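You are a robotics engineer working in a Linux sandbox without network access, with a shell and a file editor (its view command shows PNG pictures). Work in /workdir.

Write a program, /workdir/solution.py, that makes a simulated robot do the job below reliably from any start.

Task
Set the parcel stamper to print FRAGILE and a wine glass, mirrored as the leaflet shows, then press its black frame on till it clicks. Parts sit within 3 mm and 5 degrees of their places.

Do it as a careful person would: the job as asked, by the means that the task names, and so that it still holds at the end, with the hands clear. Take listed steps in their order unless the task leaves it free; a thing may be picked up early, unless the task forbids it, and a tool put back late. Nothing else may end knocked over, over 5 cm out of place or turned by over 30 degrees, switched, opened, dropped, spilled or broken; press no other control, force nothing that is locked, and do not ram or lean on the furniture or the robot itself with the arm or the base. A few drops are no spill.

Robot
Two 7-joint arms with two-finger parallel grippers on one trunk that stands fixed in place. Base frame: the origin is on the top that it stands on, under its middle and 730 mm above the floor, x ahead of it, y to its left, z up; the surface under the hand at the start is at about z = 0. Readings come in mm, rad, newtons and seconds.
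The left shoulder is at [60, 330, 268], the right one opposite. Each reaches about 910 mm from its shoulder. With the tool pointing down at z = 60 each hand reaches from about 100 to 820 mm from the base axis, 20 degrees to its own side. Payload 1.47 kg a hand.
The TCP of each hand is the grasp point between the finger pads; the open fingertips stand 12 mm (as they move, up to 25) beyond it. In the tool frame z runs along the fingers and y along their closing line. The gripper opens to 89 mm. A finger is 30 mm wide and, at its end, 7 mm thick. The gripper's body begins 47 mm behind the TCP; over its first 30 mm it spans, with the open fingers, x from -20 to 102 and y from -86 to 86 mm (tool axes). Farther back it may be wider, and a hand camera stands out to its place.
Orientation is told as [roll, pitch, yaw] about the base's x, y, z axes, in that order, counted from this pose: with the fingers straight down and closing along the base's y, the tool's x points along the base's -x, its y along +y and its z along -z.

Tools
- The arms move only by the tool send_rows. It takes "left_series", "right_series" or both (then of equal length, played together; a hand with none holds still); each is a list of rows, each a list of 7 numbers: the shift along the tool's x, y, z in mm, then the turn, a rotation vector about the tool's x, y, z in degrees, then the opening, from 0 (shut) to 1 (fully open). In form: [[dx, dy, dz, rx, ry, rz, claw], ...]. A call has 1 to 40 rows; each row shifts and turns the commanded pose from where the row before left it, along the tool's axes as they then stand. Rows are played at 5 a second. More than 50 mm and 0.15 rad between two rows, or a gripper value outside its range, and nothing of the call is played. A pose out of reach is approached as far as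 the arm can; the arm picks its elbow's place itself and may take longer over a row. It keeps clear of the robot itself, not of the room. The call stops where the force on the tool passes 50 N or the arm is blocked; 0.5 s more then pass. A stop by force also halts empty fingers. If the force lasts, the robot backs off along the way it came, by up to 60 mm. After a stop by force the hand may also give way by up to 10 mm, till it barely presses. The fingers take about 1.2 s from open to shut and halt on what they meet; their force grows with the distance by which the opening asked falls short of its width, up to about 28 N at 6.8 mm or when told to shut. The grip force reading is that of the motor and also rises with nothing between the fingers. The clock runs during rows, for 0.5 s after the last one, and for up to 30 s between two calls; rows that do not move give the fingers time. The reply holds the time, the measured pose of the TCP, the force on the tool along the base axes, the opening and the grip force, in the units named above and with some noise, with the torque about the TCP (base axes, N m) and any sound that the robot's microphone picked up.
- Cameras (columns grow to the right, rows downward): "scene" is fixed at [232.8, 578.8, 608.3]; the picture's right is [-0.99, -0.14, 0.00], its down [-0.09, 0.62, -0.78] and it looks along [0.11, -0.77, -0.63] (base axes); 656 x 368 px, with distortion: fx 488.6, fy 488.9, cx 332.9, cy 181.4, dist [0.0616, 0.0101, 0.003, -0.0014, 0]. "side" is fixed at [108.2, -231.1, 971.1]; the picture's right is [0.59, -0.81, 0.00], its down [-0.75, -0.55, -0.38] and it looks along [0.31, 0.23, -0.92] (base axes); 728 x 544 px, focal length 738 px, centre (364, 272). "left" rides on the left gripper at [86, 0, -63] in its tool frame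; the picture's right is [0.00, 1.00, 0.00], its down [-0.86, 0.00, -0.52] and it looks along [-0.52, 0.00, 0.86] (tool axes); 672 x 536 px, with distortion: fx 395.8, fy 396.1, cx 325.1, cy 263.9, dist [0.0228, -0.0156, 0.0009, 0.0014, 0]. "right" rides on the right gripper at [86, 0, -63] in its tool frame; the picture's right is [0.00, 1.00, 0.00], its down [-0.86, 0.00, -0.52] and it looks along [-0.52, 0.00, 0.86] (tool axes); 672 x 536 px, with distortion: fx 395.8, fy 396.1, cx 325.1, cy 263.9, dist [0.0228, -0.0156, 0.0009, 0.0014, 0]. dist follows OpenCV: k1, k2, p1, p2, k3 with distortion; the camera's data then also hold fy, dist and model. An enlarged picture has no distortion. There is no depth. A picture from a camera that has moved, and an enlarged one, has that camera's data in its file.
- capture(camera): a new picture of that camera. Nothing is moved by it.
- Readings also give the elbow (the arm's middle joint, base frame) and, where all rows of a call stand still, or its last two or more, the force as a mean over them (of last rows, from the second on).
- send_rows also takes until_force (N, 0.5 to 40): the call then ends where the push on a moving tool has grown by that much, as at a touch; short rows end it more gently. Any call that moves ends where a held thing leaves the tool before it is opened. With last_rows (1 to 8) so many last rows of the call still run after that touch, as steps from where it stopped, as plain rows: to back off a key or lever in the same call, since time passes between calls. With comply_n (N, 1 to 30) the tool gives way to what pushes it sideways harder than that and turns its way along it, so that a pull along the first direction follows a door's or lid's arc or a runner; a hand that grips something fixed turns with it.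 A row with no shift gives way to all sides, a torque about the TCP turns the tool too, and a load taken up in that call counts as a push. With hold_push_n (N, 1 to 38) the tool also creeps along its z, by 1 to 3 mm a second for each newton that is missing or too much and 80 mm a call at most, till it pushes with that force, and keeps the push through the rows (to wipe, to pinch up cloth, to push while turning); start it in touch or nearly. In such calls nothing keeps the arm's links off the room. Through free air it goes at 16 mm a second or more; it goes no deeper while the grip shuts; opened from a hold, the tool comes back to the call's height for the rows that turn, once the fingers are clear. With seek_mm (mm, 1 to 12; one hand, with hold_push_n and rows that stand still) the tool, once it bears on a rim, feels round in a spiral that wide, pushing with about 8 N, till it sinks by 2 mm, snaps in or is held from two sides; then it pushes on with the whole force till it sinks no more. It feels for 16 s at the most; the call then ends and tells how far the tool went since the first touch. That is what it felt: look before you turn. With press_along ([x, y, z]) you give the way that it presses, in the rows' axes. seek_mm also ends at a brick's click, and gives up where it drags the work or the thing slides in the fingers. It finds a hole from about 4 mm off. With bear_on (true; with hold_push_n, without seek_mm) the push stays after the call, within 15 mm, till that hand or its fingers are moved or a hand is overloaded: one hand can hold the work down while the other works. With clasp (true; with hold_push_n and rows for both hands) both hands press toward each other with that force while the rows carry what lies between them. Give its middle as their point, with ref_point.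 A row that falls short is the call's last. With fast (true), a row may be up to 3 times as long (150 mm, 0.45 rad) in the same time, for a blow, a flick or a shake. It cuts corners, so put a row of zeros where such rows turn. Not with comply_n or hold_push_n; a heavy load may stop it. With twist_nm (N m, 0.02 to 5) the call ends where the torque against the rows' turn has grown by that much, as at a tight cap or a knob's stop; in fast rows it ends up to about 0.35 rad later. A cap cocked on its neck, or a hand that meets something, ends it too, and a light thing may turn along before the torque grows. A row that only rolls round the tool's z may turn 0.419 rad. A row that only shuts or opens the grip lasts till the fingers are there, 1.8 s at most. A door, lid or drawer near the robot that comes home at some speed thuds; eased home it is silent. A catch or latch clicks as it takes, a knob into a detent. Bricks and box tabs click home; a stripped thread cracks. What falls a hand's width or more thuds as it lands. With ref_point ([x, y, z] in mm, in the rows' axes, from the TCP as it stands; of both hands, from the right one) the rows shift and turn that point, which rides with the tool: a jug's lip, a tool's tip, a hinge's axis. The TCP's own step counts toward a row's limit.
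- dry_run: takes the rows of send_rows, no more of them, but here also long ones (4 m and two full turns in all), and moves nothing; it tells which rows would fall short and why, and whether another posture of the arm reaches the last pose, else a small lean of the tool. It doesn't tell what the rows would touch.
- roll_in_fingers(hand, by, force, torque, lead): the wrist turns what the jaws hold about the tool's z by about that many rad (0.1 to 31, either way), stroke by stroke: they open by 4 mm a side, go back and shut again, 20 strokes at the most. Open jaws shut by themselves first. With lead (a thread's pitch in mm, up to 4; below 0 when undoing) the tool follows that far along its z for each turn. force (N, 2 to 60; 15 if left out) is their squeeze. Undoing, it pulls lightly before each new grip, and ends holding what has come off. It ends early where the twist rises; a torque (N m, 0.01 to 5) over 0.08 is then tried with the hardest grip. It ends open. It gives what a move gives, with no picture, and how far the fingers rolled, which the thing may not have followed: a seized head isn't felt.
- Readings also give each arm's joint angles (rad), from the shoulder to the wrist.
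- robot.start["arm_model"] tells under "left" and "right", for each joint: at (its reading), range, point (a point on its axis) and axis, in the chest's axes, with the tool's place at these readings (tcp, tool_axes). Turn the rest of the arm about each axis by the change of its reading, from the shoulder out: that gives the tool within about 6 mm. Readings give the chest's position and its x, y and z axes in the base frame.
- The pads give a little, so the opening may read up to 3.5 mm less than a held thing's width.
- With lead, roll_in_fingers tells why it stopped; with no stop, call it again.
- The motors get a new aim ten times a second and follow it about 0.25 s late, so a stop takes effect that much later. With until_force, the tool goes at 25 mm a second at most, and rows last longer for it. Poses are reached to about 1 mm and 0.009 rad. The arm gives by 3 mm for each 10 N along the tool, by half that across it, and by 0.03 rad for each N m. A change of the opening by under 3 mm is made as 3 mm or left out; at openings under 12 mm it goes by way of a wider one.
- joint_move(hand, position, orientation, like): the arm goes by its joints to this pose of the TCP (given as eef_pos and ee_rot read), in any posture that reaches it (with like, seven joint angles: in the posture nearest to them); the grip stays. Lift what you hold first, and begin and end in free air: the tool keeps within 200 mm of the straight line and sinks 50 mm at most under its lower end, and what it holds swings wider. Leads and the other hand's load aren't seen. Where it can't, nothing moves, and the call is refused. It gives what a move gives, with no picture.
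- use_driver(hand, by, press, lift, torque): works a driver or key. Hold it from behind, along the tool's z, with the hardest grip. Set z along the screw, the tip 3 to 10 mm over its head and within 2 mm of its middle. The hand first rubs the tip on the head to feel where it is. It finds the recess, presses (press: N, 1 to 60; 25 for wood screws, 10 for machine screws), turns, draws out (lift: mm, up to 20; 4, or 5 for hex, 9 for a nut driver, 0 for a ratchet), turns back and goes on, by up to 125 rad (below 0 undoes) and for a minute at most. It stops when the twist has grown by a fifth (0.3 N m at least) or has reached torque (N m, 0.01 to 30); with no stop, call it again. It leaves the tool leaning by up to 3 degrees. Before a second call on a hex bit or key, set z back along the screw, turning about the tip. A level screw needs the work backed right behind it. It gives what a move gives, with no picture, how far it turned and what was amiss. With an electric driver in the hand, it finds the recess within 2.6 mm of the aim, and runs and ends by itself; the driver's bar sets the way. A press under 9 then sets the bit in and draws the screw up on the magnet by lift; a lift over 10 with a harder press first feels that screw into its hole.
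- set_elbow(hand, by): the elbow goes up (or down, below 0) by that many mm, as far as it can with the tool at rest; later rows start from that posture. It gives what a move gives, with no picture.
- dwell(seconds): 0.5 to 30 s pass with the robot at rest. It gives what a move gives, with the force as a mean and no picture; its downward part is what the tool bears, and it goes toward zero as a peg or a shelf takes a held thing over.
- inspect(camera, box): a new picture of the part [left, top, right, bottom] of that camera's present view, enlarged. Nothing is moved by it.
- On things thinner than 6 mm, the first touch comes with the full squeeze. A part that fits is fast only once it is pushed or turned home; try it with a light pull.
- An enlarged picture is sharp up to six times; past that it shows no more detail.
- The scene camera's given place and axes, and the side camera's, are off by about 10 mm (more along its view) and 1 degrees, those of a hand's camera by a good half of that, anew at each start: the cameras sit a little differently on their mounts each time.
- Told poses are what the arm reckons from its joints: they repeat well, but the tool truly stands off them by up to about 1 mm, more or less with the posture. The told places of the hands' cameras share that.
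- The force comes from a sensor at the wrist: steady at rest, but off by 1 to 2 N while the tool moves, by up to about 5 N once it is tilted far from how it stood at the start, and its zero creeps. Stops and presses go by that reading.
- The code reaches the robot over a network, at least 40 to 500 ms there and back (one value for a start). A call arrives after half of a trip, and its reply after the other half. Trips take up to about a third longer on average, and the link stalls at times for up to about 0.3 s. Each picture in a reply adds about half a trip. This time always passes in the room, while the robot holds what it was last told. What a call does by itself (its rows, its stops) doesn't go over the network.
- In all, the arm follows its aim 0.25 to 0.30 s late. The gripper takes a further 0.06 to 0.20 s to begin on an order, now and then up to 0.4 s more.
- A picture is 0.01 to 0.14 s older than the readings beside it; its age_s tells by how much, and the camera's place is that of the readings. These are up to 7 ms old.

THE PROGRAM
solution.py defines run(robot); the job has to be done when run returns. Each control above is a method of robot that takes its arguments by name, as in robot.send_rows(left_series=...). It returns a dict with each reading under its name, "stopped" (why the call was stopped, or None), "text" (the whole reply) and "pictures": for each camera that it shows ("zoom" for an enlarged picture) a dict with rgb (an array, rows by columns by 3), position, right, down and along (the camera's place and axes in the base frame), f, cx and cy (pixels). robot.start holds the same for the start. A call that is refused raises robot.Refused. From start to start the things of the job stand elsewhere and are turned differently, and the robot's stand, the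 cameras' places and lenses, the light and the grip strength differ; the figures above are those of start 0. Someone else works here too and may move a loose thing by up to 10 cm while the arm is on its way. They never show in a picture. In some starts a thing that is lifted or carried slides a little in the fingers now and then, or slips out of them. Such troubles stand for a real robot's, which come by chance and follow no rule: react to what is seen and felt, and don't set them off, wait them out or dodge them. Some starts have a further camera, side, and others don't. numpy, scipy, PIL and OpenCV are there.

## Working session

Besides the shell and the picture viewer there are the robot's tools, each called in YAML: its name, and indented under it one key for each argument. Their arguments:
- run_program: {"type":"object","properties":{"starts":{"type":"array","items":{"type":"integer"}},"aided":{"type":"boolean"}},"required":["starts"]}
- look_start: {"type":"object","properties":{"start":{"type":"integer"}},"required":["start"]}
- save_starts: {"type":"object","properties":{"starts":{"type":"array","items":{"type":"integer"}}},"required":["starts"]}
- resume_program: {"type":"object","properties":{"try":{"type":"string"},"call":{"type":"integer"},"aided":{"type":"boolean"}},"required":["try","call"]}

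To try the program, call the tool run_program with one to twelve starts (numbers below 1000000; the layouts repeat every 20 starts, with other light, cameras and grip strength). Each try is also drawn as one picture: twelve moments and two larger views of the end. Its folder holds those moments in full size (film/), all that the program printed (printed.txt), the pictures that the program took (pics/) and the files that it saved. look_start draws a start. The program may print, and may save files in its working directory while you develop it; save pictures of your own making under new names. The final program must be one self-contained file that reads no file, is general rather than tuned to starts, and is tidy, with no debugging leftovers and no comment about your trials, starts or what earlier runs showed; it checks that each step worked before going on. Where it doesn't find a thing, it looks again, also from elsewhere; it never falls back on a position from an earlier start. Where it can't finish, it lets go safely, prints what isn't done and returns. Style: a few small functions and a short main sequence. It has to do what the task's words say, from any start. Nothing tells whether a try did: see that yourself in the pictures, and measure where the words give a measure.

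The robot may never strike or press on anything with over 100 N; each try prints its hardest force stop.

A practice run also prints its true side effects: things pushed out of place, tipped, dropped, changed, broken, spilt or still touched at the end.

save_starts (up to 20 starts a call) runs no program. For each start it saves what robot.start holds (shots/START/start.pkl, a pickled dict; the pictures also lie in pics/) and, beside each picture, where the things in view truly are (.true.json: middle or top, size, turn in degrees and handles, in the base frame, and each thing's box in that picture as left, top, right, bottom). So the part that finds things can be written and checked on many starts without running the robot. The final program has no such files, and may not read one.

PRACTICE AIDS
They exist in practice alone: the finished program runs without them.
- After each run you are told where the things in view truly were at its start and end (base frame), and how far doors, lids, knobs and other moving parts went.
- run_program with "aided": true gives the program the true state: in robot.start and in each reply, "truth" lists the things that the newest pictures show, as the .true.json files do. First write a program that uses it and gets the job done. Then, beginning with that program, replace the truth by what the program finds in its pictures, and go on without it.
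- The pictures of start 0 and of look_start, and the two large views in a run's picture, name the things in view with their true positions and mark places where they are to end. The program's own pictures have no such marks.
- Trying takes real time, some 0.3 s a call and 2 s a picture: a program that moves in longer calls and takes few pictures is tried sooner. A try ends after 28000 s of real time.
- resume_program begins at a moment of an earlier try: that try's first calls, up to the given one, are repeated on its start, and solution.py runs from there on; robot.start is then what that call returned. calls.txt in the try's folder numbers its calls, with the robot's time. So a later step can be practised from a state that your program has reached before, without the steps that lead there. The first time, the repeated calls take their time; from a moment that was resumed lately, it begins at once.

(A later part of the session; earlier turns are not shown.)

```bash
cd /workdir && wc -l src/*.py dev/*.py && cat src/a_geometry.py src/b_shapes.py
```

```text
   44 src/a_geometry.py
   83 src/b_shapes.py
  182 src/c_vision.py
  159 src/d_hand.py
  192 src/e_bench.py
  166 src/f_handling.py
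  103 src/g_job.py
    6 dev/build.py
   10 dev/calls.py
   15 dev/col.py
   69 dev/dbg.py
   41 dev/dims.py
    4 dev/ed.py
   16 dev/fk.py
   26 dev/ins.py
   62 dev/lib0.py
   57 dev/meas.py
   32 dev/meas2.py
   23 dev/meas3.py
   33 dev/meas4.py
   31 dev/meas5.py
   12 dev/meas6.py
   11 dev/mont.py
    1 dev/r.py
    4 dev/showlog.py
    8 dev/summ.py
    7 dev/summ2.py
   18 dev/t1.py
   20 dev/t2.py
   20 dev/t3.py
   15 dev/v.py
   14 dev/x1.py
   22 dev/x2.py
   12 dev/x3.py
 1518 total
import itertools

import cv2
import numpy as np
from scipy.optimize import least_squares
from scipy.spatial.transform import Rotation

inv, norm = np.linalg.inv, np.linalg.norm


# ---------------------------------------------------------------- poses (4 x 4, mm and degrees)

def pose(x=0, y=0, z=0, rx=0, ry=0, rz=0):
    """A shift and a rotation vector as a matrix."""
    return placed((x, y, z), Rotation.from_rotvec((rx, ry, rz), degrees=True).as_matrix())


def placed(position, axes):
    matrix = np.eye(4)
    matrix[:3, :3], matrix[:3, 3] = axes, position
    return matrix


def numbers(matrix):
    """The inverse of pose()."""
    return np.r_[matrix[:3, 3], Rotation.from_matrix(matrix[:3, :3]).as_rotvec(degrees=True)]


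def carried(matrix, points):
    return np.asarray(points, float) @ matrix[:3, :3].T + matrix[:3, 3]


def heading(vector):
    return np.degrees(np.arctan2(vector[1], vector[0]))


def lean(matrix):
    """The angle between a pose's z and straight up."""
    return np.degrees(np.arccos(np.clip(matrix[2, 2], -1, 1)))


def differs(a, b, mm, degrees):
    change = numbers(inv(a) @ b)
    return norm(change[:3]) > mm or norm(change[3:]) > degrees


# ---------------------------------------------------------------- the parts

WOOD, RED, BLACK, HOLLOW, GREEN = range(5)


def slab(material, *levels, at=(0, 0)):
    """A convex piece through rectangles (z, width, length), listed from the bottom up."""
    signs = ((-1, -1), (1, -1), (1, 1), (-1, 1))
    return material, np.array([[(at[0] + i * w / 2, at[1] + j * l / 2, z) for i, j in signs] for z, w, l in levels])


class Shape:
    """Convex pieces, and points with directions along all of their edges."""

    def __init__(self, spacing, *pieces):
        self.pieces, self.corners = pieces, np.vstack([rings.reshape(-1, 3) for _, rings in pieces])
        samples = []
        for material, rings in pieces:
            for starts, ends in ((rings, np.roll(rings, 1, 1)), (rings[:-1], rings[1:])):
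                for a, b in zip(starts.reshape(-1, 3), ends.reshape(-1, 3)):
                    count = int(norm(b - a) / spacing)
                    samples += [(*(a + (b - a) * (k + 1) / (count + 1)), *(b - a) / norm(b - a), material)
                                for k in range(count)]
        samples = np.array(samples)
        self.points, self.tangents, self.materials = samples[:, :3], samples[:, 3:6], samples[:, 6].astype(int)


BOARD_TOP, HOLDER_HEIGHT, POCKET_DEPTH = 6, 26, 12
TEXT = ["F", "R", "A", "G", "I", "L", "E", "glass"]
POCKETS = [73.5 - 21 * k for k in range(8)]
BLOCK = Shape(1.3, slab(WOOD, (0, 16, 26), (1, 17.9, 27.9), (11, 17.9, 27.9)),
              slab(WOOD, (11, 17.9, 21.9), (25.5, 17.9, 21.9), (26.7, 15.7, 19.7)),
              slab(RED, (26.7, 15.65, 19.6), (27.6, 15.65, 19.6)))
PAD = Shape(1, BLOCK.pieces[2])
LUMP = Shape(3, slab(WOOD, (0, 28, 28), (50, 28, 28)))  # a block of which only the place is known
HOLDER = Shape(3, slab(WOOD, (0, 192, 44), (HOLDER_HEIGHT, 192, 44)),
               *(slab(HOLLOW, (HOLDER_HEIGHT, 18.8, 28.8), at=(x, 0)) for x in POCKETS))
FRAME = Shape(3, *(slab(BLACK, (0.3, 192, 9.9), (10.7, 192, 9.9), at=(0, y)) for y in (-17.05, 17.05)),
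              *(slab(BLACK, (0.3, 11.5, 44), (10.7, 11.5, 44), at=(x, 0)) for x in (-90.25, 90.25)))
STOPS = Shape(3, *(slab(WOOD, (0, 36, 25), (12, 36, 25), at=(x, y)) for x in (-89, 89) for y in (-19.5, 19.5)))
NEST = Shape(9, *STOPS.pieces, *HOLDER.pieces)
BOARD = Shape(9, slab(GREEN, (0, 700, 290), at=(0, 10)), *NEST.pieces)
SEATS = {name: pose(x, 0, HOLDER_HEIGHT - POCKET_DEPTH) for name, x in zip(TEXT, POCKETS)}
SEATS["frame"] = pose(z=HOLDER_HEIGHT)
FILLED = [Shape(2, HOLDER.pieces[0], *HOLDER.pieces[1 + count:],
                *((m, carried(SEATS[name], rings)) for name in TEXT[:count] for m, rings in BLOCK.pieces[1:]))
          for count in range(9)]  # the holder with so many blocks in it
LEAFLET = np.array([(x, y, z) for x in (-290, 290) for y, z in ((200, 0), (340, 260), (400, 0))])
LOOSE, LOOSE_BLOCK = np.array([10, 10, 10, 2, 2, 4]), np.array([6, 6, 6, 10, 10, 10])  # how far a guess may be off


def arc(x, y, rx, ry, first, last):
    return [(x + rx * np.cos(a), y + ry * np.sin(a)) for a in np.radians(np.linspace(first, last, 16))]


# The raised signs as seen from above (mirrored): the middle lines of their strokes.
SIGNS = {
    "F": [[(-3, 6.3), (2.8, 6.3), (2.8, -6.5)], [(2.8, 0.4), (-3, 0.4)]],
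    "R": [[(4.6, -6.5), (4.6, 6.3), *arc(1.3, 3.1, 3.1, 3.2, 90, 270), (4.6, -0.1)], [(0.4, -0.5), (-4, -6.7)]],
    "A": [[(-5.6, -6.7), (0, 6.5), (5.6, -6.7)], [(-3.8, -2.1), (3.8, -2.1)]],
    "G": [[*arc(-0.7, 0, 6.2, 6.4, 132, -135), (-5.3, -1.1), (-2.3, -1.1)]],
    "I": [[(0, 6.5), (0, -6.5)]],
    "L": [[(3.2, 6.5), (3.2, -6.3), (-3.4, -6.3)]],
    "E": [[(-3.2, 6.3), (3, 6.3), (3, -6.3), (-3.2, -6.3)], [(3, 0), (-3, 0)]],
    "glass": [[(0, -7.3), (0, 0), (-1.8, 0.3), (-3.8, 3.2), (-3.6, 6.6), (3.6, 6.6), (3.8, 3.2), (1.8, 0.3), (0, 0)],
              [(-2, 4.2), (2, 4.2), (2, 2.2), (-2, 2.2)], [(-2.8, -7.3), (2.8, -7.3)]],
    "O": [arc(0, 0, 6.4, 6.4, 0, 360)],
    "P": [[(3.3, -6.5), (3.3, 6.3), *arc(-0.2, 3.1, 3.3, 3.2, 90, 270), (3.3, -0.1)]],
    "T": [[(-5.2, 6.3), (5.2, 6.3)], [(0, 6.3), (0, -6.5)]],
}


def resting(shape, turn):
    """The turned shape with its middle over the origin and its lowest corner at z = 0."""
    corners = carried(turn, shape.corners)
    return pose(*-corners.mean(0)[:2], -corners[:, 2].min()) @ turn


# How a block may be found: standing, leaning, lying on either kind of side, or on its head.
ATTITUDES = [[resting(BLOCK, pose(rz=yaw) @ pose(rx=rx, ry=ry)) for yaw in range(0, 360, 12)]
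             for rx, ry in ((0, 0), (20, 0), (0, 20), (14, 14), (-14, 14), (45, 0), (0, 45), (0, 90), (101, 0), (180, 0))]
```

```bash
cd /workdir && cat src/c_vision.py src/d_hand.py
```

```text
# ---------------------------------------------------------------- seeing

def told_place(shot):
    return placed(shot["position"], np.column_stack([shot["right"], shot["down"], shot["along"]]))


def tint(rgb):
    """Red and blue against green, on a log scale: this hardly changes with the shade."""
    logs = np.log(cv2.GaussianBlur(rgb.astype(np.float32), (0, 0), 1) + 4)
    return logs[..., [0, 2]] - logs[..., [1]]


class Picture:
    """An undistorted picture, its camera, and for each pixel how well each material fits it."""

    def __init__(self, shot, mount_error, cast):
        self.camera = told_place(shot) @ mount_error
        self.f, self.centre = shot["f"], np.array([shot["cx"], shot["cy"]])
        self.rgb = cv2.GaussianBlur(shot["rgb"].astype(np.float32), (0, 0), 0.8)
        r, b = np.moveaxis(tint(shot["rgb"]) - np.float32(cast), -1, 0)
        red, warm, green = np.clip([(r + 0.6 * b - 0.15) / 0.16, (r - b - 0.15) / 0.2, (-r - 0.5 * b - 0.1) / 0.16], 0, 1)
        shade = -2 * np.log(self.rgb[..., 0] + 4)
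        dark = np.clip(2 - 1.6 * self.rgb[..., 1] / np.median(self.rgb[..., 1]), 0.5, 1)
        self.maps = np.dstack([warm * (1 - red), red, (1 - warm) * (1 - green) * dark, shade, green * (1 - warm)])
        self.hidden = np.zeros(self.rgb.shape[:2], np.uint8)

    def pixels(self, points):
        local = (points - self.camera[:3, 3]) @ self.camera[:3, :3]
        return local[..., :2] / np.maximum(local[..., 2:], 1) * self.f + self.centre

    def point(self, pixel, z):
        """Where the ray through a pixel is at the height z."""
        ray = self.camera[:3, :3] @ np.append((pixel - self.centre) / self.f, 1)
        return self.camera[:3, 3] + ray * (z - self.camera[2, 3]) / ray[2]

    def scale(self, point):
        """Pixels to the millimetre."""
        return self.f / max((point - self.camera[:3, 3]) @ self.camera[:3, 2], 1)

    def hide(self, corners, margin=1.0):
        """Leave what a convex thing covers out of every later fit."""
        hull = cv2.convexHull(np.int32(self.pixels(corners)))
        cv2.fillConvexPoly(self.hidden, hull, 1)
        cv2.polylines(self.hidden, [hull], True, 1, int(2 * margin * self.scale(corners.mean(0))) + 1)

    def cover(self, shape, where):
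        for _, rings in shape.pieces:
            self.hide(carried(where, rings.reshape(-1, 3)))

    def outlines(self, shape, where):
        """The pieces' materials and corner pixels, the hindmost first."""
        eye = carried(inv(where), self.camera[:3, 3])[2]
        pieces = sorted(shape.pieces, key=lambda piece: -abs(piece[1][..., 2].mean() - eye))
        return [(material, self.pixels(carried(where, rings.reshape(-1, 3)))) for material, rings in pieces]


def paint(outlines, size, zoom=1, corner=0):
    labels = np.full(size, -1, np.int8)
    for material, pixels in outlines:
        hull = cv2.convexHull(np.int32(np.clip(pixels * zoom - corner, -5e3, 5e3) * 16))
        cv2.fillConvexPoly(labels, hull, material, shift=4)
    return labels


def sampled(image, pixels):
    pixels = np.float32(pixels)
    return cv2.remap(image, pixels[..., 0], pixels[..., 1], cv2.INTER_LINEAR, borderMode=cv2.BORDER_REPLICATE)


def search(shape, guesses, picture, reach, grain=1.0):
    """Slide each guess sideways by up to reach; return (agreement of the colours, pose), the best first."""
    zoom = 1 / (grain * picture.scale(guesses[0][:3, 3]))
    materials = sorted({material for material, _ in shape.pieces} - {HOLLOW})
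    maps = (2 * picture.maps[..., materials] - 1) * (1 - picture.hidden[..., None])
    maps = cv2.resize(maps, None, fx=zoom, fy=zoom, interpolation=cv2.INTER_AREA)
    reach, results = int(reach / grain), []
    for guess in guesses:
        outlines = [(m, pixels) for m, pixels in picture.outlines(shape, guess) if m != HOLLOW]
        middle = carried(guess, shape.corners.mean(0))
        pixels = np.vstack([pixels for _, pixels in outlines]) * zoom
        corner = np.floor(pixels.min(0)) - 3
        size = np.int32(np.clip(pixels.max(0) - corner + 4, 1, 400))
        labels = paint(outlines, size[::-1], zoom, corner + (1 - zoom) / 2)
        masks = [np.float32(labels == material) for material in materials]
        weights = np.dstack([2 * mask - cv2.dilate(mask, np.ones((5, 5))) for mask in masks])
        window = cv2.warpAffine(maps, np.c_[np.eye(2), reach - corner], tuple(size + 2 * reach))
        _, score, _, at = cv2.minMaxLoc(cv2.matchTemplate(window, weights, cv2.TM_CCORR))
        moved = picture.point(picture.pixels(middle) + (np.array(at) - reach) / zoom, middle[2])
        results.append((score / (np.abs(weights).sum() + 1), pose(*(moved - middle)) @ guess))
    return sorted(results, key=lambda result: -result[0])


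def find_edges(shape, where, picture, reach):
    """For the outline points in view: their indices, the edge pixels found within reach, normals and strengths."""
    points = carried(where, shape.points)
    pixels = picture.pixels(points)
    along = picture.pixels(points + shape.tangents @ where[:3, :3].T) - pixels
    along /= norm(along, axis=1, keepdims=True) + 1e-9
    normals = along[:, ::-1] * (1, -1)
    size = picture.rgb.shape[:2]
    labels = paint(picture.outlines(shape, where), size)
    inside = ((pixels > 4) & (pixels < np.array(size[::-1]) - 5)).all(1)
    behind, ahead = (tuple(np.int32(np.round(pixels + k * normals) * inside[:, None]).T[::-1]) for k in (-1.6, 1.6))
    inside &= picture.hidden[behind] == 0
    behind, ahead = labels[behind] == shape.materials, labels[ahead] == shape.materials
    chosen = np.flatnonzero(inside & (behind != ahead))
    if len(chosen) == 0:
        return chosen, pixels[:0], normals[:0], np.zeros(0)
    pixels, along, normals = pixels[chosen], along[chosen], (normals * np.where(behind, 1, -1)[:, None])[chosen]
    reach = int(2 * max(reach * picture.scale(points.mean(0)), 1.5))
    steps = np.arange(-reach - 5, reach + 6) / 2
    lines = [pixels[:, None] + steps[:, None] * normals[:, None] + k * along[:, None] for k in (-1.5, 0, 1.5)]
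    colours = sum(sampled(picture.rgb, line) for line in lines) / 3
    fits = sum(sampled(picture.maps, line) for line in lines)[np.arange(len(chosen)), :, shape.materials[chosen]] / 3
    change = np.clip(2 * (fits[:, :-10] - fits[:, 10:]), 0, 1)
    slope = norm(colours[:, 6:-4] - colours[:, 4:-6], axis=2)
    peaks = (slope[:, 1:-1] >= slope[:, :-2]) & (slope[:, 1:-1] > slope[:, 2:])
    merit = peaks * (change * np.sqrt(slope))[:, 1:-1] * (1 - 0.4 * (np.arange(1 - reach, reach) / reach) ** 2)
    rows, best = np.arange(len(chosen)), merit.argmax(1) + 1
    a, b, c = (slope[rows, best + k] for k in (-1, 0, 1))
    offsets = (best - reach + np.clip((a - c) / np.minimum(2 * (a + c) - 4 * b, -1e-6), -0.5, 0.5)) / 2
    return chosen, pixels + offsets[:, None] * normals, normals, np.clip(merit.max(1) / 2, 0, 1)


def refine(shape, guess, picture, freedom, reaches=(2.5, 1.5, 0.8, 0.4)):
    """Fit the outline to the picture's edges. freedom: how far each of the six numbers may be off.

    Returns the share of the outline that lies on an edge, and the pose."""
    middle = pose(*shape.corners.mean(0))
    scale, change, share = picture.scale(guess[:3, 3]), np.zeros(6), 0.0

    def moved(change):
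        return guess @ middle @ pose(*(change * freedom)) @ inv(middle)

    def misses(change):
        return ((picture.pixels(carried(moved(change), shape.points[chosen])) - found) * normals).sum(1) / scale

    for reach in reaches:
        chosen, found, normals, strength = find_edges(shape, moved(change), picture, reach)
        if len(chosen) < 12:
            return 0.0, guess
        for _ in range(3):
            weights = strength / np.sqrt(1 + (misses(change) / (0.35 * reach)) ** 2) / (0.7 * reach)
            slopes = np.column_stack([misses(change + 1e-3 * unit) - misses(change) for unit in np.eye(6)]) / 1e-3
            change = change - np.linalg.lstsq(np.vstack([slopes * weights[:, None], np.eye(6)]),
                                              np.r_[misses(change) * weights, change], rcond=None)[0]
        share = np.mean((strength > 0.3) & (np.abs(misses(change)) < max(0.25, 0.8 / scale)))
    return share, moved(change)


def best_fit(shape, families, picture, reach, freedom, grain=1.0):
    """Refine the best guess of the most promising families. Returns (quality from 0 to 1, pose)."""
    found = sorted((search(shape, family, picture, reach, grain)[0] for family in families), key=lambda f: -f[0])
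    fits = [refine(shape, where, picture, freedom, grain * np.array([2.5, 2, 1.5, 0.8, 0.4])) for _, where in found[:4]]
    fits = [(share + search(shape, [where], picture, 0, grain)[0][0] / 2, where) for share, where in fits]
    quality, where = max(fits, key=lambda fit: fit[0])
    return quality / 1.5, where


def sign_template(strokes):
    image = np.zeros((200, 160), np.float32)
    cv2.polylines(image, [np.int32(np.array(stroke) * 10 + (80, 100)) for stroke in strokes], False, 1, 28)
    return cv2.GaussianBlur(cv2.resize(image, (32, 40), interpolation=cv2.INTER_AREA), (0, 0), 1)[2:-2, 2:-2]


TEMPLATES = {name: sign_template(strokes) for name, strokes in SIGNS.items()}


def read_sign(where, picture):
    """The name of the sign on a block (None if it can't be read) and its pose with y toward the sign's top."""
    x, y = np.meshgrid(np.arange(-7.75, 8, 0.5), np.arange(-9.75, 10, 0.5))
    points = carried(where, np.dstack([x, y, np.full_like(x, 28.8)]))
    toward = picture.camera[:3, 3] - points[20, 16]
    if toward @ where[:3, 2] < 0.45 * norm(toward):
        return None, where
    face = -cv2.GaussianBlur(sampled(picture.rgb[..., 0], picture.pixels(points)), (0, 0), 0.8)
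    scores = sorted((cv2.matchTemplate(np.rot90(face, turn // 90).copy(), template, cv2.TM_CCOEFF_NORMED).max(), name, turn)
                    for name, template in TEMPLATES.items() for turn in (0, 180))
    score, name, turn = scores[-1]
    return (name, where @ pose(rz=turn)) if score > 0.7 else (None, where)


# ---------------------------------------------------------------- the hand

DOWN = pose(ry=180)  # the tool's axes when its orientation reads zero
OPEN, CRUISE = 88.8, 65  # the widest gap; the height that all of the hand and its load keep on their way


def fingertip(gap):
    return np.interp(gap, (32, 50, OPEN), (25, 22.8, 12.5))


def hand_boxes(gap):
    """Low and high corners of boxes around half a hand (y > 0): finger, knuckle, body, camera and wrist."""
    tip, y = fingertip(gap), gap / 2
    return np.array([[(-15, y, -30), (15, y + 7, tip)], [(-15, y, -30), (15, y + 14, tip - 10)],
                     [(-15, y, -40), (15, y + 30, -12)], [(-15, y, -50), (15, y + 42, -30)],
                     [(-20, 0, -90), (20, min(y + 52, 86), -44)], [(20, 0, -90), (108, 24, -42)],
                     [(-57, 0, -300), (57, 60, -86)]])


def box_corners(boxes):
    """The eight corners of each box and of its mirror image."""
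    corners = np.array([list(itertools.product(*box.T)) for box in boxes])
    return np.concatenate([corners, corners * (1, -1, 1)])


def between(start, end, twist):
    """Poses from start to end that turn by twist degrees about the vertical on the way."""
    swing = numbers(pose(rz=-twist) @ end @ inv(start))[3:]
    count = int(max(norm(end[:3, 3] - start[:3, 3]) / 80, np.hypot(twist, norm(swing)) / 16)) + 1
    return [placed(start[:3, 3] * (1 - t) + end[:3, 3] * t, (pose(rz=twist * t) @ pose(0, 0, 0, *swing * t) @ start)[:3, :3])
            for t in np.linspace(0, 1, count + 1)]


class Hand:
    """One arm with its gripper and camera. load is (shape, pose in the tool frame) of what it holds."""

    def __init__(self, robot, side):
        self.robot, self.side = robot, side
        self.shoulder = np.array([60, 330 if side == "left" else -330, 268])
        self.opening, self.load, self.sounds = OPEN, None, ""
        self.note(robot.start)
        self.aim, self.homed = self.tool, None
        self.mount = inv(self.tool) @ told_place(robot.start["pictures"][side])
        self.mount_error, self.cast = np.eye(4), np.zeros(2)

    def note(self, reply):
        position, turn, self.gap, joints, force = (reply[f"{self.side}_{name}"] for name in (
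            "eef_pos", "ee_rot", "finger_gap", "joint angles", "contact_force"))
        self.tool = placed(position, Rotation.from_euler("xyz", turn).as_matrix()) @ DOWN
        self.wrist, self.force, self.stopped = np.degrees(joints[6]), np.array(force), reply["stopped"]
        self.sounds += str(reply.get("heard", ""))

    def series(self, steps):
        return {f"{self.side}_series": [[*map(float, numbers(step)), self.opening / OPEN] for step in steps]}

    def play(self, steps, **options):
        """Send steps as rows, and keep track of the pose that the arm aims at."""
        for first in range(0, len(steps), 40):
            self.note(self.robot.send_rows(**self.series(steps[first:first + 40]), **options))
            for step in steps[first:first + 40]:
                self.aim = self.aim @ step
            trust = 1 if self.stopped or "hold_push_n" in options or differs(self.aim, self.tool, 2, 1) else 0.4
            self.aim = self.aim @ pose(*numbers(inv(self.aim) @ self.tool) * trust)
            if self.stopped:
                return False
        return True

    def move(self, *waypoints, stride=40, **options):
        """Go straight from one pose to the next. Tells whether the tool arrived."""
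        poses = [self.aim]
        for waypoint in waypoints:
            start, change = poses[-1], numbers(inv(poses[-1]) @ waypoint)
            count = int(max(norm(change[:3]) / stride, norm(change[3:]) / 8.2)) + 1
            poses += [start @ pose(*change * (k + 1) / count) for k in range(count)]
        steps = [inv(a) @ b for a, b in zip(poses, poses[1:])]
        return self.play(steps, **options) and not differs(self.tool, poses[-1], 4, 2)

    def grip(self, opening):
        self.opening = opening
        self.play([np.eye(4)])

    def raised(self, tool, bench):
        """The pose, lifted until the hand and its load are well above everything."""
        corners = box_corners(hand_boxes(32)).reshape(-1, 3)
        if self.load:
            corners = np.vstack([corners, carried(self.load[1], self.load[0].corners)])
        corners = carried(tool, corners)
        return pose(z=max(0, (np.maximum(bench.ground(corners) + 20, CRUISE) - corners[:, 2]).max())) @ tool

    def holds(self):
        if self.gap < 12:
            self.load = None
        return self.load is not None

    def twists(self, target):
        """The two ways round to the target as (the last joint's likely angle, turn about the vertical), best first."""
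        turn = Rotation.from_matrix((target @ inv(self.aim))[:3, :3]).as_quat()
        twist = (2 * heading(turn[[3, 2]]) + 180) % 360 - 180
        sweep = heading(target[:3, 3] - self.shoulder) - heading(self.aim[:3, 3] - self.shoulder)
        return sorted((abs(self.wrist + sweep - t), t) for t in (twist, twist - np.copysign(360, twist)))

    def route(self, bench, target, *onward):
        """Waypoints up, across and down to the target, but not below cruising height. None if the arm can't
        follow them, or can't go straight on from there."""
        for _, twist in self.twists(target):
            waypoints = [self.raised(tool, bench) for tool in between(self.aim, self.raised(target, bench), twist)]
            poses = [self.aim, *waypoints, *onward]
            trial = self.robot.dry_run(**self.series(inv(a) @ b for a, b in zip(poses, poses[1:])))
            if "every row is in reach" in trial["text"]:
                return waypoints
        return None

    def follow(self, route):
        return (not differs(self.aim, route[0], 1, 1) or self.move(route[0])) and self.move(*route[1:])

    def travel(self, bench, target, *onward):
        """Follow a route to the target, if need be by way of home. Tells whether the hand got there."""
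        route = self.route(bench, target, *onward) or self.home(bench) and self.route(bench, target, *onward)
        return bool(route) and self.follow(route)

    def home(self, bench):
        """Go by the joints to look down on the holder. This also brings the elbow back up."""
        if bench.holder is None:
            return False
        target = self.viewpoint(carried(bench.holder, (0, 0, HOLDER_HEIGHT)), 270, -90, 0)
        if self.aim is self.homed:
            return True
        self.move(pose(z=max(0, 190 - self.aim[2, 3])) @ self.raised(self.aim, bench))
        like = [np.radians(heading(target[:3, 3] - self.shoulder)), -0.3, 0, 2.4, 0, 0.9, -0.9]
        turn = Rotation.from_matrix((target @ DOWN)[:3, :3]).as_euler("xyz")
        self.note(self.robot.joint_move(hand=self.side, position=target[:3, 3].tolist(), orientation=turn.tolist(), like=like))
        self.aim, self.homed = self.tool if differs(self.tool, target, 3, 2) else target, target
        return self.aim is self.homed

    def viewpoint(self, point, distance, yaw, slant):
        """The tool's pose that shows a point clear of the fingers, seen slant degrees off the vertical."""
        tool = pose(rz=yaw) @ pose(ry=21 - slant) @ DOWN
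        return pose(*point - carried(tool @ self.mount @ pose(rx=10), (0, 0, distance))) @ tool

    def shoot(self, point=None, radius=0):
        """An undistorted shot of the whole view, or of so many millimetres around a point."""
        size, box = np.array([672, 536]), [0, 0, 672, 536]
        if point is not None:
            local = carried(inv(self.tool @ self.mount @ self.mount_error), point)
            half = size / 2 * min(radius * 396 / abs(local[2]) / 268, 1)
            middle = np.clip(local[:2] / local[2] * 396 + (325, 264), half, size - half)
            box = [int(edge) for edge in (*middle - half, *middle + half)]
        reply = self.robot.inspect(camera=self.side, box=box)
        return reply["pictures"]["zoom"]

    def look(self, point=None, radius=0, depth=30):
        """A picture in which the fingers are hidden, to the given depth from their faces toward the camera."""
        picture, boxes = Picture(self.shoot(point, radius), self.mount_error, self.cast), hand_boxes(self.gap)[:3]
        boxes[:, 0, 0] = boxes[:, 1, 0] - depth
        for corners in box_corners(boxes):
            picture.hide(carried(self.tool, corners), 0.2)
        return picture
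```

```bash
cd /workdir && cat src/e_bench.py
```

```text
# ---------------------------------------------------------------- what stands where

class Unfinished(Exception):
    """The job can't be carried on."""


class Bench:
    """The holder's pose, how many blocks are in it, and (shape, pose) of each loose thing by its name."""

    def __init__(self):
        self.holder, self.count, self.things, self.numbers = None, 0, {}, itertools.count(1)

    def unread(self):
        return [name for name in self.things if isinstance(name, int)]

    def along(self, point):
        return carried(inv(self.holder), point)[0]

    def ground(self, points):
        """The height of the table, the board or the leaflet that leans behind it."""
        if self.holder is None:
            return np.zeros(len(points))
        x, y, _ = carried(inv(self.holder), points).T
        return np.maximum(BOARD_TOP * ((abs(x) < 350) & (abs(y - 10) < 145)), np.minimum((y - 168) / 0.56, 270))

    def others(self, name=None):
        loose = [thing for other, thing in self.things.items() if other != name]
        return [(FILLED[self.count], self.holder), (STOPS, self.holder), *loose]

    def mask(self, picture, name=None):
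        """Hide all wooden things that are known but the named one."""
        for shape, where in self.others(name):
            if shape is not FRAME:
                picture.cover(shape, where)
        return picture


def fit_holder(picture, guess):
    """Find the holder by its and its stops' colour, then by its edges, which repeat from pocket to pocket."""
    where = search(NEST, [guess @ pose(rz=turn) for turn in range(-6, 7, 2)], picture, 35, 2)[0][1]
    fits = [refine(HOLDER, where @ pose(shift), picture, LOOSE, (4, 2.5, 1.5, 0.8, 0.4)) for shift in range(-12, 13, 4)]
    return max(fits, key=lambda fit: fit[0])


def find_holder(hand, bench):
    """Look down on the table for the green board with the holder on it; the board also tells the colour cast."""
    for y in (-150, 100, -400):
        middle = np.array([350, y, BOARD_TOP])
        hand.travel(bench, hand.viewpoint(middle, 420, -90, 0))
        shot = hand.shoot()
        tints = tint(shot["rgb"]).reshape(-1, 2)
        hand.cast = np.median(tints[tints[:, 0] < np.percentile(tints[:, 0], 10) + 0.08], 0) - (-0.26, -0.17)
        picture = Picture(shot, hand.mount_error, hand.cast)
        where = search(BOARD, [pose(*middle, rz=yaw) for yaw in range(-150, -29, 5)], picture, 240, 4)[0][1]
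        share, where = fit_holder(picture, where)
        if share > 0.45:
            return shot, where
    raise Unfinished("the holder wasn't found")


def solve_mount(sightings, holder):
    """The error of the camera's mount and the holder's pose that explain where each shot shows the holder."""
    def poses(values):
        return pose(*values[:6]), pose(*values[6:8], BOARD_TOP, rz=values[8])

    def misses(values):
        error, where = poses(values)
        rays = [carried(p, HOLDER.corners[:8]) for shot, seen in sightings for p in (inv(told_place(shot) @ error) @ where, seen)]
        slopes = np.array([ray[:, :2] / ray[:, 2:] for ray in rays])
        return np.r_[300 * (slopes[::2] - slopes[1::2]).ravel(), values[:6] / (8, 8, 8, 0.8, 0.8, 0.8)]

    return poses(least_squares(misses, np.r_[np.zeros(6), holder[:2, 3], heading(holder[:, 0])], loss="soft_l1").x)


def calibrate(hand, bench):
    """Find the holder, then look at it from all sides to learn how the camera really sits on the hand."""
    shot, where = find_holder(hand, bench)
    sightings = [(shot, inv(told_place(shot)) @ where)]
    hand.mount_error, bench.holder = solve_mount(sightings, where)
    for along, distance, yaw, slant in ((0, 200, 0, 25), (45, 190, -90, 25), (0, 220, -180, 20), (-45, 190, -270, 25)):
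        if hand.travel(bench, hand.viewpoint(carried(bench.holder, (along, 0, HOLDER_HEIGHT)), distance, yaw, slant)):
            shot = hand.shoot()
            picture = Picture(shot, hand.mount_error, hand.cast)
            share, where = fit_holder(picture, bench.holder)
            if share > 0.55:
                sightings.append((shot, inv(picture.camera) @ where))
                hand.mount_error, bench.holder = solve_mount(sightings, bench.holder)
    if len(sightings) < 3:
        raise Unfinished("the holder couldn't be measured")


def strays(picture):
    """Places of wooden things of about a block's size in the part of a picture that isn't hidden."""
    scale = picture.scale(picture.point(picture.centre, 20))
    wood, red = (picture.maps[..., material] * (1 - picture.hidden) for material in (WOOD, RED))
    _, labels, stats, _ = cv2.connectedComponentsWithStats(np.uint8(wood + red > 0.5))
    wood = (wood + red / 2 * cv2.dilate(wood, np.ones((int(16 * scale),) * 2))) * (stats[labels, 4] < 7000 * scale ** 2)
    density = cv2.GaussianBlur(wood, (0, 0), 7 * scale)
    while density.max() > 0.35:
        pixel = cv2.minMaxLoc(density)[3]
        cv2.circle(density, pixel, int(22 * scale), 0, -1)
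        yield picture.point(np.array(pixel), 20)


def settled(shape, where, picture, bench):
    """Slide a fit along the line of sight until it rests on the ground, and level it if it is nearly level."""
    middle = carried(where, shape.corners.mean(0))
    if lean(where) < 6:
        where = pose(*middle, rz=heading(where[:, 0])) @ pose(*-shape.corners.mean(0))
    corners = carried(where, shape.corners)
    excess = (corners[:, 2] - np.minimum(bench.ground(corners), BOARD_TOP)).min()
    return pose(*picture.point(picture.pixels(middle), middle[2] - excess) - middle) @ where if excess < 7 else where


def identify(hand, bench, spot):
    """Fit a block at a spot and note it by its sign, or by a number if that can't be read. Tells whether it is one."""
    picture = hand.look(spot, 32)
    guesses = [[pose(*spot[:2], BOARD_TOP) @ attitude for attitude in family] for family in ATTITUDES]
    quality, where = best_fit(BLOCK, guesses, bench.mask(picture), 14, LOOSE_BLOCK)
    if quality > 0.55:
        name, where = read_sign(where, picture)
        bench.things[name or next(bench.numbers)] = BLOCK, settled(BLOCK, where, picture, bench)
    return quality > 0.55


def spot_frame(bench, picture, middle):
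    where = search(FRAME, [pose(*middle, rz=yaw) for yaw in range(0, 180, 5)], picture, 220, 3)[0][1]
    quality, where = best_fit(FRAME, [[where @ pose(rz=turn) for turn in range(-4, 5, 2)]], picture, 12, LOOSE, 1.5)
    if quality > 0.55:
        bench.things["frame"] = FRAME, settled(FRAME, where, picture, bench)


def survey(hand, bench, along):
    """Look down on a stretch of the board: forget what has gone from there, and note what is new."""
    middle = carried(bench.holder, (along, 0, 0))
    if not hand.travel(bench, hand.viewpoint(middle, 400, -90, max(along - 150, 0) / 10)):
        return
    picture = hand.look()
    for name, (shape, where) in list(bench.things.items()):
        if abs(bench.along(where[:3, 3]) - along) < 140 and search(shape, [where], picture, 3)[0][0] < 0.3:
            del bench.things[name]
    picture.hide(carried(bench.holder, LEAFLET))
    if "frame" not in bench.things:
        spot_frame(bench, picture, middle)
    for spot in strays(bench.mask(picture)):
        x, y, _ = carried(inv(bench.holder), spot)
        blocks = [carried(where, (0, 0, 14)) for shape, where in bench.things.values() if shape is BLOCK]
        if abs(x - along) < 145 and -260 < y < 185 and all(norm(block - spot) > 17 for block in blocks):
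            identify(hand, bench, spot)


def view_holder(hand, bench):
    """Look down from home, follow the holder if it has shifted, and return its top with a pixel to the millimetre."""
    hand.home(bench)
    picture = hand.look(carried(bench.holder, (0, 0, HOLDER_HEIGHT)), 125)
    freedom = np.array([3, 3, 0.01, 0.01, 0.01, 1])
    share, where = refine(FILLED[bench.count], bench.holder, picture, freedom, (4, 2.5, 1.5, 0.8, 0.4))
    if share > 0.5 and differs(where, bench.holder, 1.5, 0.7):
        bench.holder = where
    x, y = np.meshgrid(np.arange(-112, 113), np.arange(-32, 33))
    top = sampled(picture.rgb, picture.pixels(carried(bench.holder, np.dstack([x, y, np.full_like(x, 35)]))))
    return np.log(cv2.GaussianBlur(top, (0, 0), 1.5) + 10)


def spot_lump(hand, bench, before):
    """Note a block that has come to lie on the holder, by where its top has changed most."""
    change = view_holder(hand, bench) - before
    change = norm(change - np.median(change, (0, 1)), axis=2)
    _, most, _, (x, y) = cv2.minMaxLoc(cv2.GaussianBlur(change, (0, 0), 8, borderType=cv2.BORDER_CONSTANT))
    DBG_lump(hand, bench, change, most, x, y)
    if most > 0.15:
        bench.things[next(bench.numbers)] = LUMP, bench.holder @ pose(x - 112, y - 32)


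def find(hand, bench, name, before):
    """Look for a thing, first near the hand, then all along the board and on the holder. Returns its name, or
    the number of a block that can't be read as it lies but must be one of those that are missing."""
    for along in (np.clip(bench.along(hand.tool[:3, 3]), -330, 330), 0, 265, -265, 130, -130, 380, -380, None):
        missing = [sign for sign in TEXT[bench.count:] if sign not in bench.things]
        if name in bench.things or name in missing and len(bench.unread()) >= len(missing):
            break
        if along is not None:
            survey(hand, bench, along)
        elif name in missing:
            spot_lump(hand, bench, before)
    if name in bench.things:
        return name
    if name in TEXT and bench.unread():
        return bench.unread()[-1]
    raise Unfinished(f"{name} wasn't found")
```

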